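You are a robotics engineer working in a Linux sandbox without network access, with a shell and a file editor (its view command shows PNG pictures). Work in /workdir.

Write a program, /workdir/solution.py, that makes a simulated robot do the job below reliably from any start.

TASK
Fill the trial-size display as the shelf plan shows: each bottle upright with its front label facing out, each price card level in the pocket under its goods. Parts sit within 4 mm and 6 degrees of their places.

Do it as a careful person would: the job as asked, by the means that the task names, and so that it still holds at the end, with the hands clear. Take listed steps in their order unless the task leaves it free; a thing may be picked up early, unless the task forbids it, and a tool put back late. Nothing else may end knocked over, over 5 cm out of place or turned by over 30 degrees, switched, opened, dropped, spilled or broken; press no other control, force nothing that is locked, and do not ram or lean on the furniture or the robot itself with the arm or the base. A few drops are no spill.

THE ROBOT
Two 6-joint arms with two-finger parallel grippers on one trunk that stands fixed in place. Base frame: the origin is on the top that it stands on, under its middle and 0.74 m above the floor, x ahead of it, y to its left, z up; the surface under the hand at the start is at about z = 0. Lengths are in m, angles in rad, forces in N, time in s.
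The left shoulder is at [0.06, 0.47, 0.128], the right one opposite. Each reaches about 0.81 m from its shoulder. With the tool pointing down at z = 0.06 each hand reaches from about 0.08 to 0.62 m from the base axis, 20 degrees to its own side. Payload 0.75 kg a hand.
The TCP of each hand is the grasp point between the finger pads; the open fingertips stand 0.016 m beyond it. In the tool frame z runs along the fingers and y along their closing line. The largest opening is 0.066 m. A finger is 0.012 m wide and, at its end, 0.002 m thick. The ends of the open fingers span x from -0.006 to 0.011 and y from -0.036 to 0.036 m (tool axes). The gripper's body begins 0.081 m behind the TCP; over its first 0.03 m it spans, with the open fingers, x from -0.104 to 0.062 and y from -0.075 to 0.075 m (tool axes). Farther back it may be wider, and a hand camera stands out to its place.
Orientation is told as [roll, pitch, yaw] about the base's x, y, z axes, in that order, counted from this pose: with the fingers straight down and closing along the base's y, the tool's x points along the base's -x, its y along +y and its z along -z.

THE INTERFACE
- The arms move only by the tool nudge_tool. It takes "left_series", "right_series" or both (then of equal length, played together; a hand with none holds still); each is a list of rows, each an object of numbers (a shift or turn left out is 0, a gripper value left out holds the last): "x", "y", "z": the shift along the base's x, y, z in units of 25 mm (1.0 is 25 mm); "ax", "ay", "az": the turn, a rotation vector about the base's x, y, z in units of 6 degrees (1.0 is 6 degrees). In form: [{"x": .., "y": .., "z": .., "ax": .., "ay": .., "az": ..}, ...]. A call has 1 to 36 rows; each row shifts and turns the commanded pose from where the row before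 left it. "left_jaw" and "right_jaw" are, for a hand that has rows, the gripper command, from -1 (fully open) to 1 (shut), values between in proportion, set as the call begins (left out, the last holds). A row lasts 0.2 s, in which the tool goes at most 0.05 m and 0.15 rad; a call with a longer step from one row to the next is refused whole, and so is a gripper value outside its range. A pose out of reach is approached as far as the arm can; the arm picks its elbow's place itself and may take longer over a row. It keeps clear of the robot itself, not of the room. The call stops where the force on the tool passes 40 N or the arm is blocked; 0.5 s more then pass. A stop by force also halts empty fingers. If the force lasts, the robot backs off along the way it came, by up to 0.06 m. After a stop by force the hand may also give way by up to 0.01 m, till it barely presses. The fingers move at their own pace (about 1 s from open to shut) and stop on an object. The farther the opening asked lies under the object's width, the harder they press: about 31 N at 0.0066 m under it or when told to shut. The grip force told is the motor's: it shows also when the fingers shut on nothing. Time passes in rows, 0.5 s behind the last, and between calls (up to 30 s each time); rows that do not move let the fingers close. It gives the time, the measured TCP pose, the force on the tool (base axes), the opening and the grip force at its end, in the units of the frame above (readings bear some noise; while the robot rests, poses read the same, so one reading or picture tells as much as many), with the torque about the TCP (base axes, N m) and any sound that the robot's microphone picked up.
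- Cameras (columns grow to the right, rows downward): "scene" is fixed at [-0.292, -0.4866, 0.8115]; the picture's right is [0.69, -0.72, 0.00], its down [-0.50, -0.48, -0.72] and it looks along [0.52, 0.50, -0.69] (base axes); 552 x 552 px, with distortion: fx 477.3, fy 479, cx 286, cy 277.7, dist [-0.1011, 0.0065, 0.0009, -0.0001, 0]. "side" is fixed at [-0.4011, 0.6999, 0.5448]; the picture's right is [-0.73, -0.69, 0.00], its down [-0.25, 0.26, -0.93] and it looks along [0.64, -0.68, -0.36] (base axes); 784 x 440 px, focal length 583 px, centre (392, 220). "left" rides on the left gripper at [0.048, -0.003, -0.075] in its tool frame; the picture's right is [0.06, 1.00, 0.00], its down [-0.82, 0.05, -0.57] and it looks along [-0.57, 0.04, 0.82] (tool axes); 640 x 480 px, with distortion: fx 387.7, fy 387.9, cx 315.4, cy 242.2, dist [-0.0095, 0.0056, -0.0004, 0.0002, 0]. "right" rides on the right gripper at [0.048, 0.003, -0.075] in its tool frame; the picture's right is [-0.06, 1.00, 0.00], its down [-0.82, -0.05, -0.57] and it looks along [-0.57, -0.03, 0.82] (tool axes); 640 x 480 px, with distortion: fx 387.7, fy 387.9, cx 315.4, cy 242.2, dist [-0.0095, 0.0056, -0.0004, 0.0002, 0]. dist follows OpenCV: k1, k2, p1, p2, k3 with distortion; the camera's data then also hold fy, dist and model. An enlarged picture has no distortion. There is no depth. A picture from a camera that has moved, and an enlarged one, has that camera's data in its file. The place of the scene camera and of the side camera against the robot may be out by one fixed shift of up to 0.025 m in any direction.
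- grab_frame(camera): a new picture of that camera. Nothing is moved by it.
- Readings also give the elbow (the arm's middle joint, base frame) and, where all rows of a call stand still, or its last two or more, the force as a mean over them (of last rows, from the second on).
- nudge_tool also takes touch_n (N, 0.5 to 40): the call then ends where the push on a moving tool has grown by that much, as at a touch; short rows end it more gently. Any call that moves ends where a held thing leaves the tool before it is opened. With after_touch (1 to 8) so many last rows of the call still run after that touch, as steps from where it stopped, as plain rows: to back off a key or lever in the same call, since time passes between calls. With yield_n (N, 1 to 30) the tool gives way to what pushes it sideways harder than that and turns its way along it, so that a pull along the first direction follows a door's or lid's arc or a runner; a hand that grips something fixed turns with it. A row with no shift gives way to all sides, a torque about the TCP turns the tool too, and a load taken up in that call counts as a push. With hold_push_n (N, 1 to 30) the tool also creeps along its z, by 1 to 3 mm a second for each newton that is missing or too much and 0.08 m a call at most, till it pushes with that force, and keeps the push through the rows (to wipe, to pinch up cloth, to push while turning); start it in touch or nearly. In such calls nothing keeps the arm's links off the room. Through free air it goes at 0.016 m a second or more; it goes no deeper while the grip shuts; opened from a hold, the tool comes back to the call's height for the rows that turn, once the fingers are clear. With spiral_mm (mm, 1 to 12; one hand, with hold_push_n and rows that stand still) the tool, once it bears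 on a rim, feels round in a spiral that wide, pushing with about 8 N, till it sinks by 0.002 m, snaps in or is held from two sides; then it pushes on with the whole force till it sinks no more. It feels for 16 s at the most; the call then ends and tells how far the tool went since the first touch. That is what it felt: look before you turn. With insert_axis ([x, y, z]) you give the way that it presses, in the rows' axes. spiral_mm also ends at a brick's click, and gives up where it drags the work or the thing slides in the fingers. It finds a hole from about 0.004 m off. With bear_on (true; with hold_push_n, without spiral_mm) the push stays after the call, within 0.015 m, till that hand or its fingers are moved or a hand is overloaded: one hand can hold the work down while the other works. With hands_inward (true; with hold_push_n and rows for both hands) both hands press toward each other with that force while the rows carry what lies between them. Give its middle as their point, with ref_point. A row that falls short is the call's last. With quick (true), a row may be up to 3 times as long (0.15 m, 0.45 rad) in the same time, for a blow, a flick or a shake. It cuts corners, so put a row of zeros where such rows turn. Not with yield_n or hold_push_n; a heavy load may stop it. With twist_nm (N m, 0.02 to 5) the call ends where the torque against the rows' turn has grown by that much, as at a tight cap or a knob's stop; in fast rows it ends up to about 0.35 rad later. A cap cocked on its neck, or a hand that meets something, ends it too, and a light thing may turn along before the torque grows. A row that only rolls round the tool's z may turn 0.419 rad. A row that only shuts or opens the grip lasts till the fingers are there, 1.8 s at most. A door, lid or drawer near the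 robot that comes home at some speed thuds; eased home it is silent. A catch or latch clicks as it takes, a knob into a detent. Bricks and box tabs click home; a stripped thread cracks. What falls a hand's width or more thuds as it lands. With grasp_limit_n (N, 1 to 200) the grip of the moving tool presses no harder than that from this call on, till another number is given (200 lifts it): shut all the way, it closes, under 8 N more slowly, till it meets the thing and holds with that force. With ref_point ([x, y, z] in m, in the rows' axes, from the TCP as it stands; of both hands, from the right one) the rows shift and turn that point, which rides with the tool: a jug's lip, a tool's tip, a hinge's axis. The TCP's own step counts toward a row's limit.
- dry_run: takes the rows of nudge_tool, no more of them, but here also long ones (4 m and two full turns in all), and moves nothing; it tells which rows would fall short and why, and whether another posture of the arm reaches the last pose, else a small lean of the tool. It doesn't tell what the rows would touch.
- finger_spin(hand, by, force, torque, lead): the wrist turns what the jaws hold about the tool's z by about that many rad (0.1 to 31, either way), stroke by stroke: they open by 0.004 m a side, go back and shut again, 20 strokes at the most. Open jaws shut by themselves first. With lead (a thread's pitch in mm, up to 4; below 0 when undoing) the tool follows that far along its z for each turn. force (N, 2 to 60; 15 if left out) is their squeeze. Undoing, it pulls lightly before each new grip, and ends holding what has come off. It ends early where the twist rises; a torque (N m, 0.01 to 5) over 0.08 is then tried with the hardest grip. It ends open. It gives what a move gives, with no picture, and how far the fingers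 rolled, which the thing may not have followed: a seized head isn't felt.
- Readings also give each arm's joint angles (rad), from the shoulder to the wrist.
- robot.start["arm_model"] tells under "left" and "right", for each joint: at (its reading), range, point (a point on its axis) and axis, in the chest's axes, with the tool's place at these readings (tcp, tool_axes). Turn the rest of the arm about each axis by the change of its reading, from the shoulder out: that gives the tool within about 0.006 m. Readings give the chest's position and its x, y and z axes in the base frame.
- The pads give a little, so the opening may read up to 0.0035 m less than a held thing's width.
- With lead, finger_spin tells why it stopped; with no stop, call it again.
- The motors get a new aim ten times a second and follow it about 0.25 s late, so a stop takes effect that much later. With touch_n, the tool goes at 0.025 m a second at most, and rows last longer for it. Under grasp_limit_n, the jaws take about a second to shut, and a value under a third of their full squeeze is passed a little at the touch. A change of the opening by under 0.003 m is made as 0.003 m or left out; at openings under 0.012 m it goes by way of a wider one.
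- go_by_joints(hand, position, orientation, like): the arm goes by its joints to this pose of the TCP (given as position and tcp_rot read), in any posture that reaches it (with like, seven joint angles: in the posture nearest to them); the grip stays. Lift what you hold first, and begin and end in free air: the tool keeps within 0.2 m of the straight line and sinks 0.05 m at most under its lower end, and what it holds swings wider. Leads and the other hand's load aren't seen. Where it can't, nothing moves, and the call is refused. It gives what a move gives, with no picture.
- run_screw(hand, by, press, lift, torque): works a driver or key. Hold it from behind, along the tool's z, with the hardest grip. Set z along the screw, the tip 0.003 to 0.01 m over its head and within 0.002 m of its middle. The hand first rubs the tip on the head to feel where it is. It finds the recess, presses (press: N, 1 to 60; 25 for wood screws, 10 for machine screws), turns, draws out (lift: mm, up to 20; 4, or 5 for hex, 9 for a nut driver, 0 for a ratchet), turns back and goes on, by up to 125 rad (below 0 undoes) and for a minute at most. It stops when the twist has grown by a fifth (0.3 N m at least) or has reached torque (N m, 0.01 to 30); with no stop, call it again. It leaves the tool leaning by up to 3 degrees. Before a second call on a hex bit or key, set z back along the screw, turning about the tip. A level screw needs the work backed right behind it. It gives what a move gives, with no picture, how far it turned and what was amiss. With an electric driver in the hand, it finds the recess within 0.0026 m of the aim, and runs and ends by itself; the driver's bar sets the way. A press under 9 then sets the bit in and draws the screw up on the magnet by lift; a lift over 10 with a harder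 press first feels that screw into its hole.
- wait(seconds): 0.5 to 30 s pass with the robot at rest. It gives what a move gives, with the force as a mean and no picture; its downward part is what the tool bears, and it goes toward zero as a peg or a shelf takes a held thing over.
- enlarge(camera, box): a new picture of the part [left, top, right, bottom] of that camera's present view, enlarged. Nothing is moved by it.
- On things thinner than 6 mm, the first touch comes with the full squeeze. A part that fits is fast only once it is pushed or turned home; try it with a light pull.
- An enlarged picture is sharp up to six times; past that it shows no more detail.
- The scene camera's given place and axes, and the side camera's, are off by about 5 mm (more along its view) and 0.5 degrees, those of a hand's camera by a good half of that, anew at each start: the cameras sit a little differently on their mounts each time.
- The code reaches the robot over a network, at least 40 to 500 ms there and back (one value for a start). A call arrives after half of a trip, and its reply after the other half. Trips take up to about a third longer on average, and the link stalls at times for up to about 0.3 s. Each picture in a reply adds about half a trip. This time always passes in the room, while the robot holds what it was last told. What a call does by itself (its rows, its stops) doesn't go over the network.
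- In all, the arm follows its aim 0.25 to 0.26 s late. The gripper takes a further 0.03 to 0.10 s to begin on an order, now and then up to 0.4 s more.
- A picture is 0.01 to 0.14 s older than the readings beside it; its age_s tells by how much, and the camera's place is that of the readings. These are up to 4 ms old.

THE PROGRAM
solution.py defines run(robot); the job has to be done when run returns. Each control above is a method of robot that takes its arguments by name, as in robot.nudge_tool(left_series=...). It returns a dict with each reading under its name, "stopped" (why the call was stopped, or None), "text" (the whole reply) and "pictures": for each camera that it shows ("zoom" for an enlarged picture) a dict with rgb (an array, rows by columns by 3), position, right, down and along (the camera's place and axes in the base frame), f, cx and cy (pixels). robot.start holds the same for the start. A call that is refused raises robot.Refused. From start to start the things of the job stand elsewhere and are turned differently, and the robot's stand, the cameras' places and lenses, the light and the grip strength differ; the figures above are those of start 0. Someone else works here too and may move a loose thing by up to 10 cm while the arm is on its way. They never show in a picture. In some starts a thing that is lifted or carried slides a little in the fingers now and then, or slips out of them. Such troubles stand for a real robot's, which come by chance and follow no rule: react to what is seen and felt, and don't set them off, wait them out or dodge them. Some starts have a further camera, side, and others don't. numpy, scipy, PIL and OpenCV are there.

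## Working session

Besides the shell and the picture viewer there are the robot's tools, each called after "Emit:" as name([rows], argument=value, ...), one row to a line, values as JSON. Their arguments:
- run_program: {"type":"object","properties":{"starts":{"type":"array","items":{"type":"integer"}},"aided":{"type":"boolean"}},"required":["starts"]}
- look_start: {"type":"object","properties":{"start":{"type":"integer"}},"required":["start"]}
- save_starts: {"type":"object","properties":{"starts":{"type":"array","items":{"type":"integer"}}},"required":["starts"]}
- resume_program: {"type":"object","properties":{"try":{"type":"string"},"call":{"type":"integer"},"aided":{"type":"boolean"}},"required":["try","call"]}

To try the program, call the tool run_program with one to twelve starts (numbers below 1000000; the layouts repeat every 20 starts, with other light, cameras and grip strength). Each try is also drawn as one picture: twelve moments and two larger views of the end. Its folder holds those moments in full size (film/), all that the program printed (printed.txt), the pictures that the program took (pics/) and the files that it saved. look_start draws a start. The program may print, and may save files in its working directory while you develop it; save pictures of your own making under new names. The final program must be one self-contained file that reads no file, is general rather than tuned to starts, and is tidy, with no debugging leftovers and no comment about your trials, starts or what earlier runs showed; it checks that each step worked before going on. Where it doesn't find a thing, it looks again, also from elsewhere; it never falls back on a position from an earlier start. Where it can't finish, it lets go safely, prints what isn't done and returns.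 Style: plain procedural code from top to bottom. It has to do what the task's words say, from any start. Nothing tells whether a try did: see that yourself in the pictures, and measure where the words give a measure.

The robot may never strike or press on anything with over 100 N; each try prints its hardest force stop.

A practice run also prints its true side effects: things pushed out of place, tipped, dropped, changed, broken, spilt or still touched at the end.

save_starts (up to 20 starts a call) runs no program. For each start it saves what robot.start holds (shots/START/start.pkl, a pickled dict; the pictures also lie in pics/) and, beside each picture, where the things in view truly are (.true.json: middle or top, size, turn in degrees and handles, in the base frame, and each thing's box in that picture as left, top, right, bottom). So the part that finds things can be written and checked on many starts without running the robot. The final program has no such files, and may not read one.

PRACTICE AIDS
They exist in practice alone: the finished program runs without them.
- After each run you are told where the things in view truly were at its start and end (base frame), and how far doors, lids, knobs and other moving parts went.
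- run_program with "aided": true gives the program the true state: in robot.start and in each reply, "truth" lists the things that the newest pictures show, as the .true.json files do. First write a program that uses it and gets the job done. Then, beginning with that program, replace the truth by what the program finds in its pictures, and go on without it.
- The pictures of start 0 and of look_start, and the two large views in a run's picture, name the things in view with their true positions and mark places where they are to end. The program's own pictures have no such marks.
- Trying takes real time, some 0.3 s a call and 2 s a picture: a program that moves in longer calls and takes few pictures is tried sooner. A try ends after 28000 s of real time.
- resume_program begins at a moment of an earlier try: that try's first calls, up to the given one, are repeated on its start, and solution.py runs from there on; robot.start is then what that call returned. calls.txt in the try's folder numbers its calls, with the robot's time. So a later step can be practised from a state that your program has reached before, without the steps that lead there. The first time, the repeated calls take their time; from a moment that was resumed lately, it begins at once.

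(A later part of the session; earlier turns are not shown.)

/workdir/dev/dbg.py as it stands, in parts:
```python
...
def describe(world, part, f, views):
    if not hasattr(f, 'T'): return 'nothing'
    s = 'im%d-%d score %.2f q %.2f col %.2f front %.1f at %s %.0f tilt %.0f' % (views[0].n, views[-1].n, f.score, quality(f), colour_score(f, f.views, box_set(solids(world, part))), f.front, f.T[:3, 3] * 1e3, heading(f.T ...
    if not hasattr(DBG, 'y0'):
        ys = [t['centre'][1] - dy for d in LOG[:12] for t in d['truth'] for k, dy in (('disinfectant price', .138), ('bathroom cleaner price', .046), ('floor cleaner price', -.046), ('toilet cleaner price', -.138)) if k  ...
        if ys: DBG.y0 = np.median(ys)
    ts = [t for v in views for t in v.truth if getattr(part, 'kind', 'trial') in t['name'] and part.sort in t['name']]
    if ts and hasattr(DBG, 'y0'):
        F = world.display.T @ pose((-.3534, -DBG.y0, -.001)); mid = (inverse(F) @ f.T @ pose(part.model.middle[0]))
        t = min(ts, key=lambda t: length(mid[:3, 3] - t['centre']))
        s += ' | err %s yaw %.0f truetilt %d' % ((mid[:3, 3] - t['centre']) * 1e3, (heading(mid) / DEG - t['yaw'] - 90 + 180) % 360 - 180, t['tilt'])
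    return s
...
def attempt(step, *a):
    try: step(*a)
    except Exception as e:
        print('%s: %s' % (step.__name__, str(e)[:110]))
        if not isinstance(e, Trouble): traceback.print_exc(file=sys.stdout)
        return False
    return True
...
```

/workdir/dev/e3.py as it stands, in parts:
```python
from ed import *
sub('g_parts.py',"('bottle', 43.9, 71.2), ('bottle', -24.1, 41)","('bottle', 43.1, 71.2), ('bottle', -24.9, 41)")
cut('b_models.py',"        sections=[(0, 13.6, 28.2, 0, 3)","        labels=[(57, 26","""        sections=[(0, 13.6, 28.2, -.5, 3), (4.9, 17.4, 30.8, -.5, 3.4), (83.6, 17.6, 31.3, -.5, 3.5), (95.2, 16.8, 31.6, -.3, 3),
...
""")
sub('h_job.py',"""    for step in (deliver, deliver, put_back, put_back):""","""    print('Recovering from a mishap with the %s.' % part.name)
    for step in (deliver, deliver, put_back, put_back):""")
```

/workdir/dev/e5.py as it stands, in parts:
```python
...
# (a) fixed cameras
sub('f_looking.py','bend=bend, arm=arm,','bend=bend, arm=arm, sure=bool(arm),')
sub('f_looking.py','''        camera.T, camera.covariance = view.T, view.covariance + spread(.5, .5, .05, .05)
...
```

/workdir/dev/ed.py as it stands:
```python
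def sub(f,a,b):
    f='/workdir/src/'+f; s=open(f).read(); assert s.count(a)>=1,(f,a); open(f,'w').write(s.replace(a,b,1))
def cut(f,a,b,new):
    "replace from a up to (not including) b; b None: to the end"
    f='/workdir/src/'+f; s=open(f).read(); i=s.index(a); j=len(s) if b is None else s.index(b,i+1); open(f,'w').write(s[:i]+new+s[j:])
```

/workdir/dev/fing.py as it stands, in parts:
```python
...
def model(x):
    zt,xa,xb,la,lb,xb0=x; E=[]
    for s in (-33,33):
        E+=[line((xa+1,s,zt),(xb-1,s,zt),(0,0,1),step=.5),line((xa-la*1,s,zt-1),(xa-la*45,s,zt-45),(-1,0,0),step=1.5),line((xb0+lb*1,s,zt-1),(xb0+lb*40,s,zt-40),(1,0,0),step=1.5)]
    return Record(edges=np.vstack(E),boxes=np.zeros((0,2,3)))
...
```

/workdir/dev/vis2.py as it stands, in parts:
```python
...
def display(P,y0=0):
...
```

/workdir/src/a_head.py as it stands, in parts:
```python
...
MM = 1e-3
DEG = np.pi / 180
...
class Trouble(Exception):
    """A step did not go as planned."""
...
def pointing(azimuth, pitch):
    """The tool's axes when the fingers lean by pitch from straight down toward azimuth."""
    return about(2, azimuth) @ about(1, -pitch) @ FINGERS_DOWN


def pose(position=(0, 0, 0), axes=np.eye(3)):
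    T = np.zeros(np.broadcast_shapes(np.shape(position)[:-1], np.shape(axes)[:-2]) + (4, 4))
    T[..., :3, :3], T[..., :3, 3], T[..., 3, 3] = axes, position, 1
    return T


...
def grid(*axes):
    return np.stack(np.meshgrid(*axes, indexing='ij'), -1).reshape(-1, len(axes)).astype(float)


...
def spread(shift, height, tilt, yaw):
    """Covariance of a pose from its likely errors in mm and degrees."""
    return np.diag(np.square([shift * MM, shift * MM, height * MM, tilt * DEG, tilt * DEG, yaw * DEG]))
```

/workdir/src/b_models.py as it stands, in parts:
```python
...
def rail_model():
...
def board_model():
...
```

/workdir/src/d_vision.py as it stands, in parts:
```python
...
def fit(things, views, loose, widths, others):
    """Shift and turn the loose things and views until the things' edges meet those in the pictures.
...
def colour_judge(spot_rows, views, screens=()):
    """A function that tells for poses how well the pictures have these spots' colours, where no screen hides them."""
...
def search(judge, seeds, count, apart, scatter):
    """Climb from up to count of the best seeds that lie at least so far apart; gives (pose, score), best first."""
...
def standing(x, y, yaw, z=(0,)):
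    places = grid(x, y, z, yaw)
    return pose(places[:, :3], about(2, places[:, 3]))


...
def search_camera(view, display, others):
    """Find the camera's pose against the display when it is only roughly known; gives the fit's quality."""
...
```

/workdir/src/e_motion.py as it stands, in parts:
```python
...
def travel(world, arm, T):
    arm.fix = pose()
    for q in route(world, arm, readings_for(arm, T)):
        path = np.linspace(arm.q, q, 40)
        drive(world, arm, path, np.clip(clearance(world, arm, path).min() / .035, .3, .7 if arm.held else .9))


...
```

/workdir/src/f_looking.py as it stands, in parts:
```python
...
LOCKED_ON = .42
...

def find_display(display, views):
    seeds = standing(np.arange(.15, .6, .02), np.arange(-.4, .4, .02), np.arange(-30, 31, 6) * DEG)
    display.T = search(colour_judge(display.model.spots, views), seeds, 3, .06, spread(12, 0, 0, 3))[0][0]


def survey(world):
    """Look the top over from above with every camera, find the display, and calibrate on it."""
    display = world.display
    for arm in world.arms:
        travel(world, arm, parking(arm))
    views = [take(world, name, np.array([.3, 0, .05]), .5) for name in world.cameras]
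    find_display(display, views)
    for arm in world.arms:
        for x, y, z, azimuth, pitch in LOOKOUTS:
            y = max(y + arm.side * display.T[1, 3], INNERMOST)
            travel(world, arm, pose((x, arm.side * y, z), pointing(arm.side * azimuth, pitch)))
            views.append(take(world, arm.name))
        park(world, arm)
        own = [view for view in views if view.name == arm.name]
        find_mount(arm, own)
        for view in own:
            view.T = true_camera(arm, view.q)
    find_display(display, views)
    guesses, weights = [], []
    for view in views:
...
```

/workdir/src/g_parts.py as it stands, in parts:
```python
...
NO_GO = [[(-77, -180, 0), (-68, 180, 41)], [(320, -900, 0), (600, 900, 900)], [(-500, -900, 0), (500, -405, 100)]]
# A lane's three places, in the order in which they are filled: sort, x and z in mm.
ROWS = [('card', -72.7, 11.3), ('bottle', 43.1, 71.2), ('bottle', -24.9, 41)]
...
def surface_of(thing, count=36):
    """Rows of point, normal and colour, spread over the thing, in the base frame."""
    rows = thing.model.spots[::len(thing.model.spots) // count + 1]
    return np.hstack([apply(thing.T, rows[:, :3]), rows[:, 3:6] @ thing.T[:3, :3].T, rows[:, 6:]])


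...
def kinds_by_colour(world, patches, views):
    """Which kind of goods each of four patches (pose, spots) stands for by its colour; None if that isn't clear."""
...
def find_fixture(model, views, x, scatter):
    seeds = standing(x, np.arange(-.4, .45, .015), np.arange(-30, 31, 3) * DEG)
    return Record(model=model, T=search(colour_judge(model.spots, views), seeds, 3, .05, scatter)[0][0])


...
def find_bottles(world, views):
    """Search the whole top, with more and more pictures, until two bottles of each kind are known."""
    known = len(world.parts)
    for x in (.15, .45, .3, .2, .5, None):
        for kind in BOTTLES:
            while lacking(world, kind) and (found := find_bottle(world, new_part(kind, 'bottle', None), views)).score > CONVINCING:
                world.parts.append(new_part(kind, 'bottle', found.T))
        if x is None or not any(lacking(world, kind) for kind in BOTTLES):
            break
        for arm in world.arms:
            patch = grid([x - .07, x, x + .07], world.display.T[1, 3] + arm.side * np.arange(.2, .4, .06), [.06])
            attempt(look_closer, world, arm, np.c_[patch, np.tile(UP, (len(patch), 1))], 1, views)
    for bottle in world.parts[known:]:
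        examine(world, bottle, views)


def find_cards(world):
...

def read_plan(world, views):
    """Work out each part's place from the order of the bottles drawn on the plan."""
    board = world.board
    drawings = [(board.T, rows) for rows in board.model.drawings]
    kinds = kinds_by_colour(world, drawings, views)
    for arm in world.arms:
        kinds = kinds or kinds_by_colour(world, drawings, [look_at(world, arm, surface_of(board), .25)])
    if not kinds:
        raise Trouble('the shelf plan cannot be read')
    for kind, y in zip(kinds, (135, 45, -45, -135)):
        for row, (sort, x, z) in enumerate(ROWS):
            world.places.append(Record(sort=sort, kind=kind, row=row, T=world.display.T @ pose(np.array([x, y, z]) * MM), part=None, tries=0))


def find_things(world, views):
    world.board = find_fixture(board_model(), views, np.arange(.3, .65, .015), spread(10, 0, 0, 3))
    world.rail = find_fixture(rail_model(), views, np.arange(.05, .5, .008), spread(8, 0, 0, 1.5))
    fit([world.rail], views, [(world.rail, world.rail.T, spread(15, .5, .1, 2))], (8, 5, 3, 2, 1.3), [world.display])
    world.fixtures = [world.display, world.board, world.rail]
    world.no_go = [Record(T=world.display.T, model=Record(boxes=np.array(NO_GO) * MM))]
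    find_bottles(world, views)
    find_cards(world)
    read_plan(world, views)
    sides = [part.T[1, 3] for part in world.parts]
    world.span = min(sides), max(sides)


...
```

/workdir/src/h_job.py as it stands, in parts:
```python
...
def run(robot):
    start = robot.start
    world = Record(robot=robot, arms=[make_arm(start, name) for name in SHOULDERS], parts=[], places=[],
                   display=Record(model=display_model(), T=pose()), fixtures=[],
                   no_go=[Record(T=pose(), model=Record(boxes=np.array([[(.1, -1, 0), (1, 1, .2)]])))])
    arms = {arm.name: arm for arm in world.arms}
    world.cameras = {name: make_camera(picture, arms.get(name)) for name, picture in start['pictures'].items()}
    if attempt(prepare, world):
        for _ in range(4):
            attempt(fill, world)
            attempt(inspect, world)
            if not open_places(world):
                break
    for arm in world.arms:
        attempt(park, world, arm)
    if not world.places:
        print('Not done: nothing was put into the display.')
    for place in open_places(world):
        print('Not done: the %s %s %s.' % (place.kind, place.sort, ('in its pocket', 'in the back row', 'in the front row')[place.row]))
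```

```bash
cd /workdir/dev; python3 - <<'E'
from ed import *
cut('f_looking.py',"def find_display(","def survey(",'''def find_display(display, views):
    """Find the display roughly, by its colours; a finding counts if two cameras lock on to its edges there."""
    seeds = standing(np.arange(.15, .6, .02), np.arange(-.4, .4, .02), np.arange(-30, 31, 6) * DEG)
    by_colour = colour_judge(display.model.spots, views)
    for T, _ in search(lambda poses, _: by_colour(poses, True), seeds, 20, .06, spread(12, 0, 0, 3)):
        if sum(search_camera(Record(**vars(view)), Record(model=display.model, T=T), []) > LOCKED_ON for view in views) > 1:
            display.T = T
            break


''')
sub('f_looking.py',"""            travel(world, arm, pose((x, arm.side * y, z), pointing(arm.side * azimuth, pitch)))
""","""            attempt(travel, world, arm, pose((x, arm.side * y, z), pointing(arm.side * azimuth, pitch)))
""")
cut('g_parts.py',"def read_plan(","    for kind, y in zip(kinds, (135",'''def read_plan(world, views):
    """Find the shelf plan, and work out each part's place from the order of the bottles drawn on it."""
    for arm in world.arms + [None]:
        board = world.board = find_fixture(board_model(), views, np.arange(.3, .65, .015), spread(10, 0, 0, 3))
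        world.fixtures = [world.display, board]
        kinds = kinds_by_colour(world, [(board.T, rows) for rows in board.model.drawings], views)
        if kinds:
            break
        if not arm:
            raise Trouble('the shelf plan cannot be read')
        attempt(look_closer, world, arm, surface_of(board), .3, views)
''')
cut('g_parts.py',"def find_things(","    sides = [part.T",'''def find_things(world, views):
    read_plan(world, views)
    world.rail = find_fixture(rail_model(), views, np.arange(.05, .5, .008), spread(8, 0, 0, 1.5))
    fit([world.rail], views, [(world.rail, world.rail.T, spread(15, .5, .1, 2))], (8, 5, 3, 2, 1.3), [world.display])
    world.fixtures.append(world.rail)
    world.no_go = [Record(T=world.display.T, model=Record(boxes=np.array(NO_GO) * MM))]
    find_bottles(world, views)
    find_cards(world)
''')
sub('g_parts.py',"""        for arm in world.arms:
            patch = grid(""","""        world.no_go.append(UNKNOWN)
        for arm in world.arms:
            patch = grid(""")
sub('g_parts.py',"""(len(patch), 1))], 1, views)
""","""(len(patch), 1))], 1, views)
        world.no_go.pop()
""")
sub('g_parts.py',"# A lane's three places","# The space from which the arms keep while a bottle may stand anywhere.\nUNKNOWN = Record(T=pose(), model=Record(boxes=np.array([[(.1, -1, 0), (1, 1, .2)]])))\n# A lane's three places")
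sub('h_job.py',"""T=pose()), fixtures=[],
                   no_go=[Record(T=pose(), model=Record(boxes=np.array([[(.1, -1, 0), (1, 1, .2)]])))])""","""T=pose()), fixtures=[], no_go=[UNKNOWN])""")
E
cd ..; g(){ grep "FAULT\|PRINT\|CARRY\|SHOVE\|STOP" runs/$1/log.txt | grep -v Recov | sed 's/cleaner //; s/  */ /g; s/\[ /[/g' | cut -c1-${2:-150}; }; g 025_start160 | sed -n 5,24p;  grep -B2 -A4 "is not where it was" runs/025_start160/log.txt | grep locate | sed 's/ sd \[[^]]*\]//; s/cleaner //; s/  */ /g; s/\[ /[/g; s/truetilt/tt/' | cut -c1-250 | head -9
```

```text
472 PRINT pick: toppled
576 CARRY call 293 bathroom card right cost 2.7 thick 1 [193.1 21.5 3.5] -> [270.6 -159.8 11.3] az 90 pitch 15 cpu 0.0
766 CARRY call 381 bathroom bottle right cost 0.9 thick 24 [226.7 -126.8 -0.6] -> [386.4 -160.2 71.2] az -165 pitch -0 cpu 0.0
878 CARRY call 455 toilet card right cost 2.3 thick 1 [193.4 -162.7 3. ] -> [270.9 -69.8 11.3] az 90 pitch -0 cpu 0.0
1027 CARRY call 525 floor bottle left cost 0.9 thick 24 [361.4 280.8 -0.2] -> [387.3 109.8 71.2] az 15 pitch 7 cpu 3.0
1068 FAULT topple floor bottle 75.0
1078 PRINT pick: toppled
1100 CARRY call 563 bathroom bottle left cost 3.4 thick 24 [462.8 282.7 0.5] -> [135. 18.9 0. ] az 30 pitch -0 cpu 2.5
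1117 PRINT pick: the bathroom bottle is not where it was
1143 CARRY call 590 bathroom bottle left cost 3.4 thick 24 [462.8 282.7 0.6] -> [135. -26.1 0. ] az -135 pitch 7 cpu 2.5
1158 PRINT pick: the bathroom bottle is not where it was
1171 CARRY call 611 bathroom bottle left cost 3.5 thick 24 [462.8 282.9 0.6] -> [135. -11.1 0. ] az 45 pitch -0 cpu 2.7
1187 PRINT pick: the bathroom bottle is not where it was
1214 CARRY call 636 bathroom bottle left cost 3.4 thick 24 [462.9 282.7 0.7] -> [135. 18.9 0. ] az -120 pitch -0 cpu 2.8
1227 PRINT pick: the bathroom bottle is not where it was
1256 CARRY call 662 bathroom bottle left cost 3.5 thick 24 [462.9 282.7 0.6] -> [135. -26.1 0. ] az -45 pitch 7 cpu 2.9
1272 PRINT pick: the bathroom bottle is not where it was
1296 CARRY call 687 bathroom bottle left cost 3.7 thick 24 [462.7 282.7 0.6] -> [135. -41.1 0. ] az -135 pitch 7 cpu 2.9
1307 PRINT pick: the bathroom bottle is not where it was
1322 CARRY call 707 bathroom bottle left cost 4.0 thick 24 [462.8 282.8 0.5] -> [135. -26.1 0. ] az -45 pitch 7 cpu 3.0
1117 locate bathroom bottle im184-186 score 0.76 q 0.58 col 0.38 front 0.6 at [462.5 283.1 0.5] 121 tilt 0 | err [-0.2 0.2 1.5] yaw -176 tt 0 moved [-0.3 0.5 0. 0.8 0.6 -176.5] le68/129 ri84/122 si79/137
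1126 locate bathroom bottle im187-190 score 0.70 q 0.59 col 0.29 front 0.4 at [462.8 283.1 0.6] -63 tilt 0 | err [0. 0.6 1.6] yaw 1 tt 0 moved [0.3 -0. 0.1 -0.9 -0.3 176.7] sc133/178 ri80/144 le113/204 si69/134
1140 locate bathroom bottle im187-191 score 0.77 q 0.61 col 0.33 front 1.0 at [462.8 282.7 0.6] -63 tilt 0 | err [0. 0.4 1.6] yaw -0 tt 0 moved [0. -0.3 0. -0.1 -0. -0.5] sc133/178 ri80/144 le112/204 si69/134 le119/177
1158 locate bathroom bottle im196-198 score 0.79 q 0.63 col 0.37 front 0.6 at [462.6 282.8 0.5] 120 tilt 0 | err [-0.1 0.2 1.4] yaw -176 tt 0 moved [-0.2 0. -0.2 0.9 -0.4 -176.5] le66/97 ri84/122 si77/132
1167 locate bathroom bottle im199-202 score 0.70 q 0.59 col 0.29 front 0.4 at [462.8 282.9 0.6] -63 tilt 0 | err [0. 0.5 1.5] yaw 0 tt 0 moved [0.2 0.1 0.1 -0.9 0.3 176.8] sc133/178 ri80/144 le112/204 si69/134
1187 locate bathroom bottle im207-209 score 0.79 q 0.64 col 0.35 front 0.6 at [462.2 281.6 0.6] 120 tilt 0 | err [-0.4 -0.7 1.5] yaw -177 tt 0 moved [-0.6 -1.3 -0. 0.8 -0.6 -176.9] le84/125 ri86/122 si78/136
1196 locate bathroom bottle im210-213 score 0.70 q 0.59 col 0.30 front 0.4 at [462.8 282.8 0.6] -63 tilt 0 | err [0. 0.5 1.6] yaw 0 tt 0 moved [0.6 1.2 0.1 -0.8 0.6 176.9] sc133/178 ri80/144 le112/204 si69/134
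1210 locate bathroom bottle im210-214 score 0.77 q 0.62 col 0.32 front 0.9 at [462.9 282.7 0.7] -63 tilt 0 | err [0. 0.3 1.6] yaw -0 tt 0 moved [0.1 -0.1 0. -0. -0.1 -0.4] sc134/178 ri81/144 le111/204 si69/135 le123/173
1227 locate bathroom bottle im219-221 score 0.77 q 0.59 col 0.39 front 0.6 at [462.6 282.2 0.6] 120 tilt 0 | err [-0.2 -0.2 1.5] yaw -177 tt 0 moved [-0.3 -0.5 -0.1 1.2 -0.4 -176.6] le75/135 ri85/124 si77/135
```

```bash
cd /workdir && wc -l src/* && cat mk.sh && cat src/g_parts.py
```

```text
  103 src/a_head.py
  227 src/b_models.py
   96 src/c_arms.py
  307 src/d_vision.py
  227 src/e_motion.py
  159 src/f_looking.py
  358 src/g_parts.py
  368 src/h_job.py
 1845 total
#!/bin/sh
cd /workdir; cat src/?_*.py "$@" > solution.py; python3 -m py_compile solution.py && rm -rf __pycache__


# ---------------------------------------------------------------- finding and measuring the parts

CONVINCING, PLAIN = .5, .7
# Round the display, in mm: its clear pockets, the wall behind it and the strip on the right where other work stands.
NO_GO = [[(-77, -180, 0), (-68, 180, 41)], [(320, -900, 0), (600, 900, 900)], [(-500, -900, 0), (500, -405, 100)]]
# The space from which the arms keep while a bottle may stand anywhere.
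UNKNOWN = Record(T=pose(), model=Record(boxes=np.array([[(.1, -1, 0), (1, 1, .2)]])))
# A lane's three places, in the order in which they are filled: sort, x and z in mm.
ROWS = [('card', -72.7, 11.3), ('bottle', 43.1, 71.2), ('bottle', -24.9, 41)]


def among(thing, things):
    return any(thing is each for each in things)


def is_card(part):
    return part.sort == 'card'


def is_lying(T):
    return T[2, 2] < .8


def is_upright(T):
    return T[2, 2] > .97


def middle_of(part):
    return apply(part.T, part.model.middle)[0]


def surface_of(thing, count=36):
    """Rows of point, normal and colour, spread over the thing, in the base frame."""
    rows = thing.model.spots[::len(thing.model.spots) // count + 1]
    return np.hstack([apply(thing.T, rows[:, :3]), rows[:, 3:6] @ thing.T[:3, :3].T, rows[:, 6:]])


def shown(rows, view, boxes):
    """Which of these rows of point and normal face the camera and are in its sight."""
    return ((unit(view.T[:3, 3] - rows[:, :3]) * rows[:, 3:6]).sum(1) > .2) & in_sight(view, rows[:, :3], boxes)


def colour_score(thing, views, boxes):
    """How well the pictures have the thing's colours where it should show."""
    rows = surface_of(thing, 200)
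    values = np.concatenate([look_up(colour_maps(view)[0], seen[:, 6].astype(int), apply(inverse(view.T), seen[:, :3]), view)
                             for view in views for seen in [rows[shown(rows, view, boxes)]]])
    return values.sum() / (np.count_nonzero(values) + 8)


def front_out(bottle, views, boxes):
    """How surely a bottle's front label is on the side where its pose has it; below 0 for the other way round."""
    evidence, axis = 0, bottle.T[:3, 2]
    for view in views:
        for sign, (band, field) in zip((1, -1), bottle.model.bands):
            band, field = apply(bottle.T, band), apply(bottle.T, field)
            ray = view.T[:3, 3] - band.mean(0)
            normals = unit(np.cross(np.gradient(band.reshape(4, -1, 3), axis=1).reshape(-1, 3), axis))
            facing = normals @ unit(ray) * np.sign(((band - middle_of(bottle)) * normals).sum(1))
            seen = (facing > .3) & in_sight(view, band, boxes) & in_sight(view, field, boxes)
            if seen.sum() > 7:
                dark, light = [sample(view.rgb, project(view, points[None, seen])).mean() for points in (band, field)]
                sharpness = min(view.focal[0] / length(ray) * facing[seen].mean() / 700, 1)
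                evidence += sign * seen.mean() * sharpness * np.clip((.7 - dark / (light + 1)) / .2, -1, 1)
    return evidence


def refit(world, part, views, start, expected, covariance):
    """A stand-in for the part, fitted to the pictures from the pose start on, and scored by how well it suits them."""
    others = solids(world, part)
    for view in views:
        colour_maps(view)
    found = Record(model=part.model, T=start, views=[Record(**vars(view)) for view in views])
    fit([found], found.views, [(found, expected, covariance)] + [(view, view.T, view.covariance) for view in found.views],
        (5, 3, 2, 1.3, .8), others)
    if is_card(part):
        found.front = 1
        found.score = .55 * (quality(found) + max(found.support[:, 1] / (found.support[:, 0] + 15)))
    else:
        boxes = box_set(others)
        found.front = front_out(found, found.views, boxes)
        found.score = .5 * quality(found) / part.model.crisp + .5 * colour_score(found, found.views, boxes) + .1 * np.tanh(found.front)
        found.score *= has_room(world, part, found.T[None])[0]
    return found


def has_room(world, part, poses):
    """In which of these poses the bottle would not be inside something else."""
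    core = balls_at([(0, 0, 25), (0, 0, 80)], 0)
    return room_around(moved_balls(poses, core), obstacles(world, part), ROBOT_BALLS) > 11 * MM


def at_rest(part, T):
    """How far a part at rest may be from the pose T in which it was roughly found."""
    return spread(3, 2, 2, 1.5) if is_card(part) else spread(8, .7, .5, 12) if is_upright(T) else spread(8, 2, 15, 10)


def turned_round(T):
    return T @ pose(axes=about(2, np.pi))


def best_of(findings):
    return max(findings, key=lambda found: found.score, default=Record(score=0))


def hunt(world, bottle, views, seeds, scatter):
    """The most convincing pose of the bottle that the pictures offer near these seeds."""
    best, by_colour = best_of([]), colour_judge(bottle.model.spots, views, [world.board])

    def judge(poses, rough):
        return by_colour(poses, rough) - ~has_room(world, bottle, poses)

    for T, colours in search(judge, seeds, 8, .05, scatter):
        if colours > max(best.score - .6, 0):
            starts = [T, turned_round(T)]
            if is_lying(T):
                starts += [start @ pose(shift * UP, about(1, np.pi)) for start in starts for shift in (.115, .135)]
            best = best_of([best] + [refit(world, bottle, views, start, start, at_rest(bottle, start) + scatter) for start in starts])
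    return best


def lying(part, x, y):
    """Poses in which the bottle lies on the top with its middle on this grid."""
    depth, width, _ = part.model.boxes[0, 1]
    rests = [pose(np.hypot(depth * np.cos(roll), width * np.sin(roll)) * UP, about(1, np.pi / 2) @ about(2, roll)) @ pose(-part.model.middle[0])
             for roll in np.arange(0, 180, 45 if width == depth else 90) * DEG]
    return np.vstack([standing(x, y, np.arange(0, 360, 20) * DEG) @ rest for rest in rests])


def on_steps(world, poses):
    """These poses, raised where they are over a step of the display."""
    x, y, _ = apply(inverse(world.display.T), poses[:, :3, 3]).T
    return raised(poses, sum(z * MM * (abs(x - middle * MM) < 34 * MM) for _, middle, z in ROWS[1:]) * (abs(y) < .18))


def find_bottle(world, bottle, views, near=None):
    """Look for the bottle, standing, lying or leaning on something, all over the top or round near."""
    low, high = ((.03, -.56), (.63, .6)) if near is None else (near[:2] - .14, near[:2] + .14)
    x, y = [np.arange(a, b, .012) for a, b in zip(low, high)]
    found = hunt(world, bottle, views, on_steps(world, standing(x, y, np.arange(0, 180, 30) * DEG)), spread(7, 0, 0, 12))
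    if found.score < PLAIN:
        found = best_of([found, hunt(world, bottle, views, lying(bottle, x[::2], y[::2]), spread(10, 0, 0, 8))])
    if 0 < found.score < CONVINCING + .1:
        middles = apply(found.T, bottle.model.middle) + rng.normal(0, .02, (20000, 3))
        seeds = pose(middles, Rotation.from_quat(rng.normal(size=(20000, 4))).as_matrix()) @ pose(-bottle.model.middle[0])
        found = best_of([found, hunt(world, bottle, views, seeds, spread(7, 7, 8, 8))])
    return found


def find_card(world, card, views):
    """Look for a card that stands, perhaps askew, in the rail or in a pocket."""
    y, z, roll = grid(np.arange(-.2, .2, .006), np.arange(0, .031, .006), np.arange(-30, 31, 7.5) * DEG).T
    shifts = pose(np.c_[0 * y, y, z], about(0, roll))
    seeds = np.vstack([world.rail.T @ pose(4 * MM * UP) @ shifts, world.display.T @ pose(np.array([ROWS[0][1], 0, ROWS[0][2]]) * MM) @ shifts])
    scatter = np.diag(np.square([MM, 3 * MM, 3 * MM, 4 * DEG, DEG, 0]))
    offers = search(colour_judge(np.vstack([card.model.spots, card.model.patch]), views), seeds, 4, .03, scatter)
    found = [refit_widely(world, card, views, T, spread(3, 3, 4, 1.5), 3) for T, _ in offers]
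    return best_of([each for each in found if colour_score(Record(T=each.T, model=Record(spots=card.model.patch)), each.views, box_set([])) > .2])


def refit_widely(world, part, views, expected, covariance, tries=5):
    """The best of several fits that start at and round the expected pose."""
    steps = rng.multivariate_normal(np.zeros(6), covariance, tries) * (np.arange(tries) > 0)[:, None]
    return best_of([refit(world, part, views, start, expected, covariance) for start in nudged(expected, steps)])


def set_right(world, view):
    """Correct the view's pose by the display, if enough of that shows in it."""
    display, told, covariance = world.display, view.T, view.covariance
    fit([display], [view], [(view, told, covariance)], [3, 2, 1.3, .8, .5], solids(world))
    if display.support[0, 0] > 300 and quality(display) < .45:
        view.T = told
        search_camera(view, display, solids(world))
        fit([display], [view], [(view, view.T, 4 * covariance)], [.8, .5], solids(world))
    if display.support[0, 1] < 40 or quality(display) < .45:
        view.T, view.covariance = told, covariance
    elif display.support[0, 1] > 120 and world.cameras[view.name].arm:
        learn(world, view)
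    view.covariance = view.covariance + spread(.25, .25, .03, .03)
    return view


def look_at(world, arm, targets, radius=.2):
    """A picture of these points from a good place for this arm's camera."""
    park(world, other_arm(world, arm))
    travel(world, arm, vantage(world, arm, targets))
    return set_right(world, take(world, arm.name, targets[:, :3].mean(0), radius))


def pictures_of(world, part, arm):
    """A wide picture from this arm's camera, and enlarged ones from all others that have the part in sight."""
    rows, boxes = surface_of(part), box_set(solids(world, part))
    names = [name for name in usable_cameras(world) if name != arm.name and shown(rows, blank_view(world, name), boxes).sum() > 2]
    return [set_right(world, view) for view in [take(world, arm.name)] + [take(world, name, middle_of(part), .13) for name in names]]


def locate(world, part, views):
    """The best finding of a part at rest: where it was last seen, or else near there."""
    found = refit_widely(world, part, views, part.T, at_rest(part, part.T), 3)
    if found.front < -.2:
        found = best_of([found, refit_widely(world, part, views, turned_round(part.T), at_rest(part, part.T), 3)])
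    if found.score < PLAIN:
        rival = find_card(world, part, views) if is_card(part) else find_bottle(world, part, views, part.T[:3, 3])
        if rival.score > found.score + .05 and (rival.front > .3 or length(middle_of(rival) - middle_of(found)) > 8 * MM):
            found = rival
    return found


def look_closer(world, arm, targets, radius, views):
    views.append(look_at(world, arm, targets, radius))


def examine(world, part, views):
    """Look at the part, from close by if need be, until it is plain where it is and which way it faces."""
    views, seen = list(views), False
    for arm in 2 * sorted(world.arms, key=lambda arm: -arm.side * part.T[1, 3]):
        found = locate(world, part, views)
        if found.score > CONVINCING:
            part.T, seen = found.T, True
        if found.score > PLAIN and found.front > .4:
            break
        attempt(look_closer, world, arm, surface_of(part), .16, views)
    return seen


def kinds_by_colour(world, patches, views):
    """Which kind of goods each of four patches (pose, spots) stands for by its colour; None if that isn't clear."""
    boxes = box_set([part for part in world.parts if not is_card(part)] + [world.display])
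    suits = np.array([[colour_score(Record(T=T, model=Record(spots=np.c_[rows[:, :6], [COLOURS.index(spec.colour)] * len(rows)])), views, boxes)
                       for spec in BOTTLES.values()] for T, rows in patches])
    second, best = sorted(permutations(range(4)), key=lambda order: suits[range(4), order].sum())[-2:]
    clear = suits[range(4), best].sum() - suits[range(4), second].sum() > .4 and suits[range(4), best].min() > .1
    return [list(BOTTLES)[k] for k in best] if clear else None


def find_fixture(model, views, x, scatter):
    seeds = standing(x, np.arange(-.4, .45, .015), np.arange(-30, 31, 3) * DEG)
    return Record(model=model, T=search(colour_judge(model.spots, views), seeds, 3, .05, scatter)[0][0])


def new_part(kind, sort, T):
    model = bottle_model(BOTTLES[kind]) if sort == 'bottle' else card_model(BOTTLES[kind].colour)
    return Record(name=kind + ' ' + sort, kind=kind, sort=sort, model=model, T=T, failures=[])


def lacking(world, kind):
    return sum((part.kind, part.sort) == (kind, 'bottle') for part in world.parts) < 2


def find_bottles(world, views):
    """Search the whole top, with more and more pictures, until two bottles of each kind are known."""
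    known = len(world.parts)
    for x in (.15, .45, .3, .2, .5, None):
        for kind in BOTTLES:
            while lacking(world, kind) and (found := find_bottle(world, new_part(kind, 'bottle', None), views)).score > CONVINCING:
                world.parts.append(new_part(kind, 'bottle', found.T))
        if x is None or not any(lacking(world, kind) for kind in BOTTLES):
            break
        world.no_go.append(UNKNOWN)
        for arm in world.arms:
            patch = grid([x - .07, x, x + .07], world.display.T[1, 3] + arm.side * np.arange(.2, .4, .06), [.06])
            attempt(look_closer, world, arm, np.c_[patch, np.tile(UP, (len(patch), 1))], 1, views)
        world.no_go.pop()
    for bottle in world.parts[known:]:
        examine(world, bottle, views)


def find_cards(world):
    slots = world.rail.T @ pose(world.rail.model.slots)
    cards = [Record(sort='card', model=card_model('goods'), T=T) for T in slots]
    views = []
    for order in (1, -1, 1):
        for arm, pair in zip(world.arms[::order], (cards[:2], cards[2:])):
            faces = np.vstack([surface_of(card) for card in pair])
            attempt(look_closer, world, arm, faces[faces[:, 2] > .03], .11, views)
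        found = [refit_widely(world, card, views, card.T, at_rest(card, card.T)) for card in cards]
        kinds = kinds_by_colour(world, [(each.T, each.model.patch) for each in found], views)
        if kinds and min(map(quality, found)) > .3:
            break
    world.parts += [new_part(kind, 'card', each.T) for kind, each in zip(kinds or [], found) if quality(each) > .25]


def read_plan(world, views):
    """Find the shelf plan, and work out each part's place from the order of the bottles drawn on it."""
    for arm in world.arms + [None]:
        board = world.board = find_fixture(board_model(), views, np.arange(.3, .65, .015), spread(10, 0, 0, 3))
        world.fixtures = [world.display, board]
        kinds = kinds_by_colour(world, [(board.T, rows) for rows in board.model.drawings], views)
        if kinds:
            break
        if not arm:
            raise Trouble('the shelf plan cannot be read')
        attempt(look_closer, world, arm, surface_of(board), .3, views)
    for kind, y in zip(kinds, (135, 45, -45, -135)):
        for row, (sort, x, z) in enumerate(ROWS):
            world.places.append(Record(sort=sort, kind=kind, row=row, T=world.display.T @ pose(np.array([x, y, z]) * MM), part=None, tries=0))


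def find_things(world, views):
    read_plan(world, views)
    world.rail = find_fixture(rail_model(), views, np.arange(.05, .5, .008), spread(8, 0, 0, 1.5))
    fit([world.rail], views, [(world.rail, world.rail.T, spread(15, .5, .1, 2))], (8, 5, 3, 2, 1.3), [world.display])
    world.fixtures.append(world.rail)
    world.no_go = [Record(T=world.display.T, model=Record(boxes=np.array(NO_GO) * MM))]
    find_bottles(world, views)
    find_cards(world)
    sides = [part.T[1, 3] for part in world.parts]
    world.span = min(sides), max(sides)


def all_pictures(world):
    retry_cameras(world)
    return [set_right(world, take(world, name, world.display.T[:3, 3], .45)) for name in usable_cameras(world)]


def find_again(world, part, views):
    """Find a part that may have moved; one that cannot be found any more is struck off."""
    if not examine(world, part, views):
        world.parts = [other for other in world.parts if other is not part]
        if not is_card(part):
            find_bottles(world, all_pictures(world))


def miss(part, place):
    """How far the part is from the place, in shares of what is allowed."""
    middle = pose(part.model.middle[0])
    step = offset(part.T @ middle, place.T @ middle)
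    return max(length(step[:3]) / (4 * MM), length(step[3:]) / (6 * DEG))


def check(world, parts, views, tolerance):
    """Find anew those of the parts that the pictures do not show as they were left."""
    for part in parts:
        found = refit(world, part, views, part.T, part.T, at_rest(part, part.T))
        if found.support[:, 0].sum() > 50 and (found.score < .4 or found.front < -.5 or miss(part, found) > tolerance):
            find_again(world, part, views)


def loose_bottles(world):
    return [part for part in world.parts if not is_card(part) and not among(part, [place.part for place in world.places])]


def watch(world):
    """See that the bottles on the top still stand where they stood."""
    check(world, loose_bottles(world), all_pictures(world), 3)


def inspect(world):
    """Look the filled display over from both sides."""
    views, faces = [], np.vstack([surface_of(part, 8) for part in world.parts])
    for arm in world.arms:
        attempt(look_closer, world, arm, faces[(faces[:, 1] - world.display.T[1, 3]) * arm.side > 0], .16, views)
        park(world, arm)
    views += all_pictures(world)
    find_bottles(world, views)
    check(world, world.parts, views, .6)
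```

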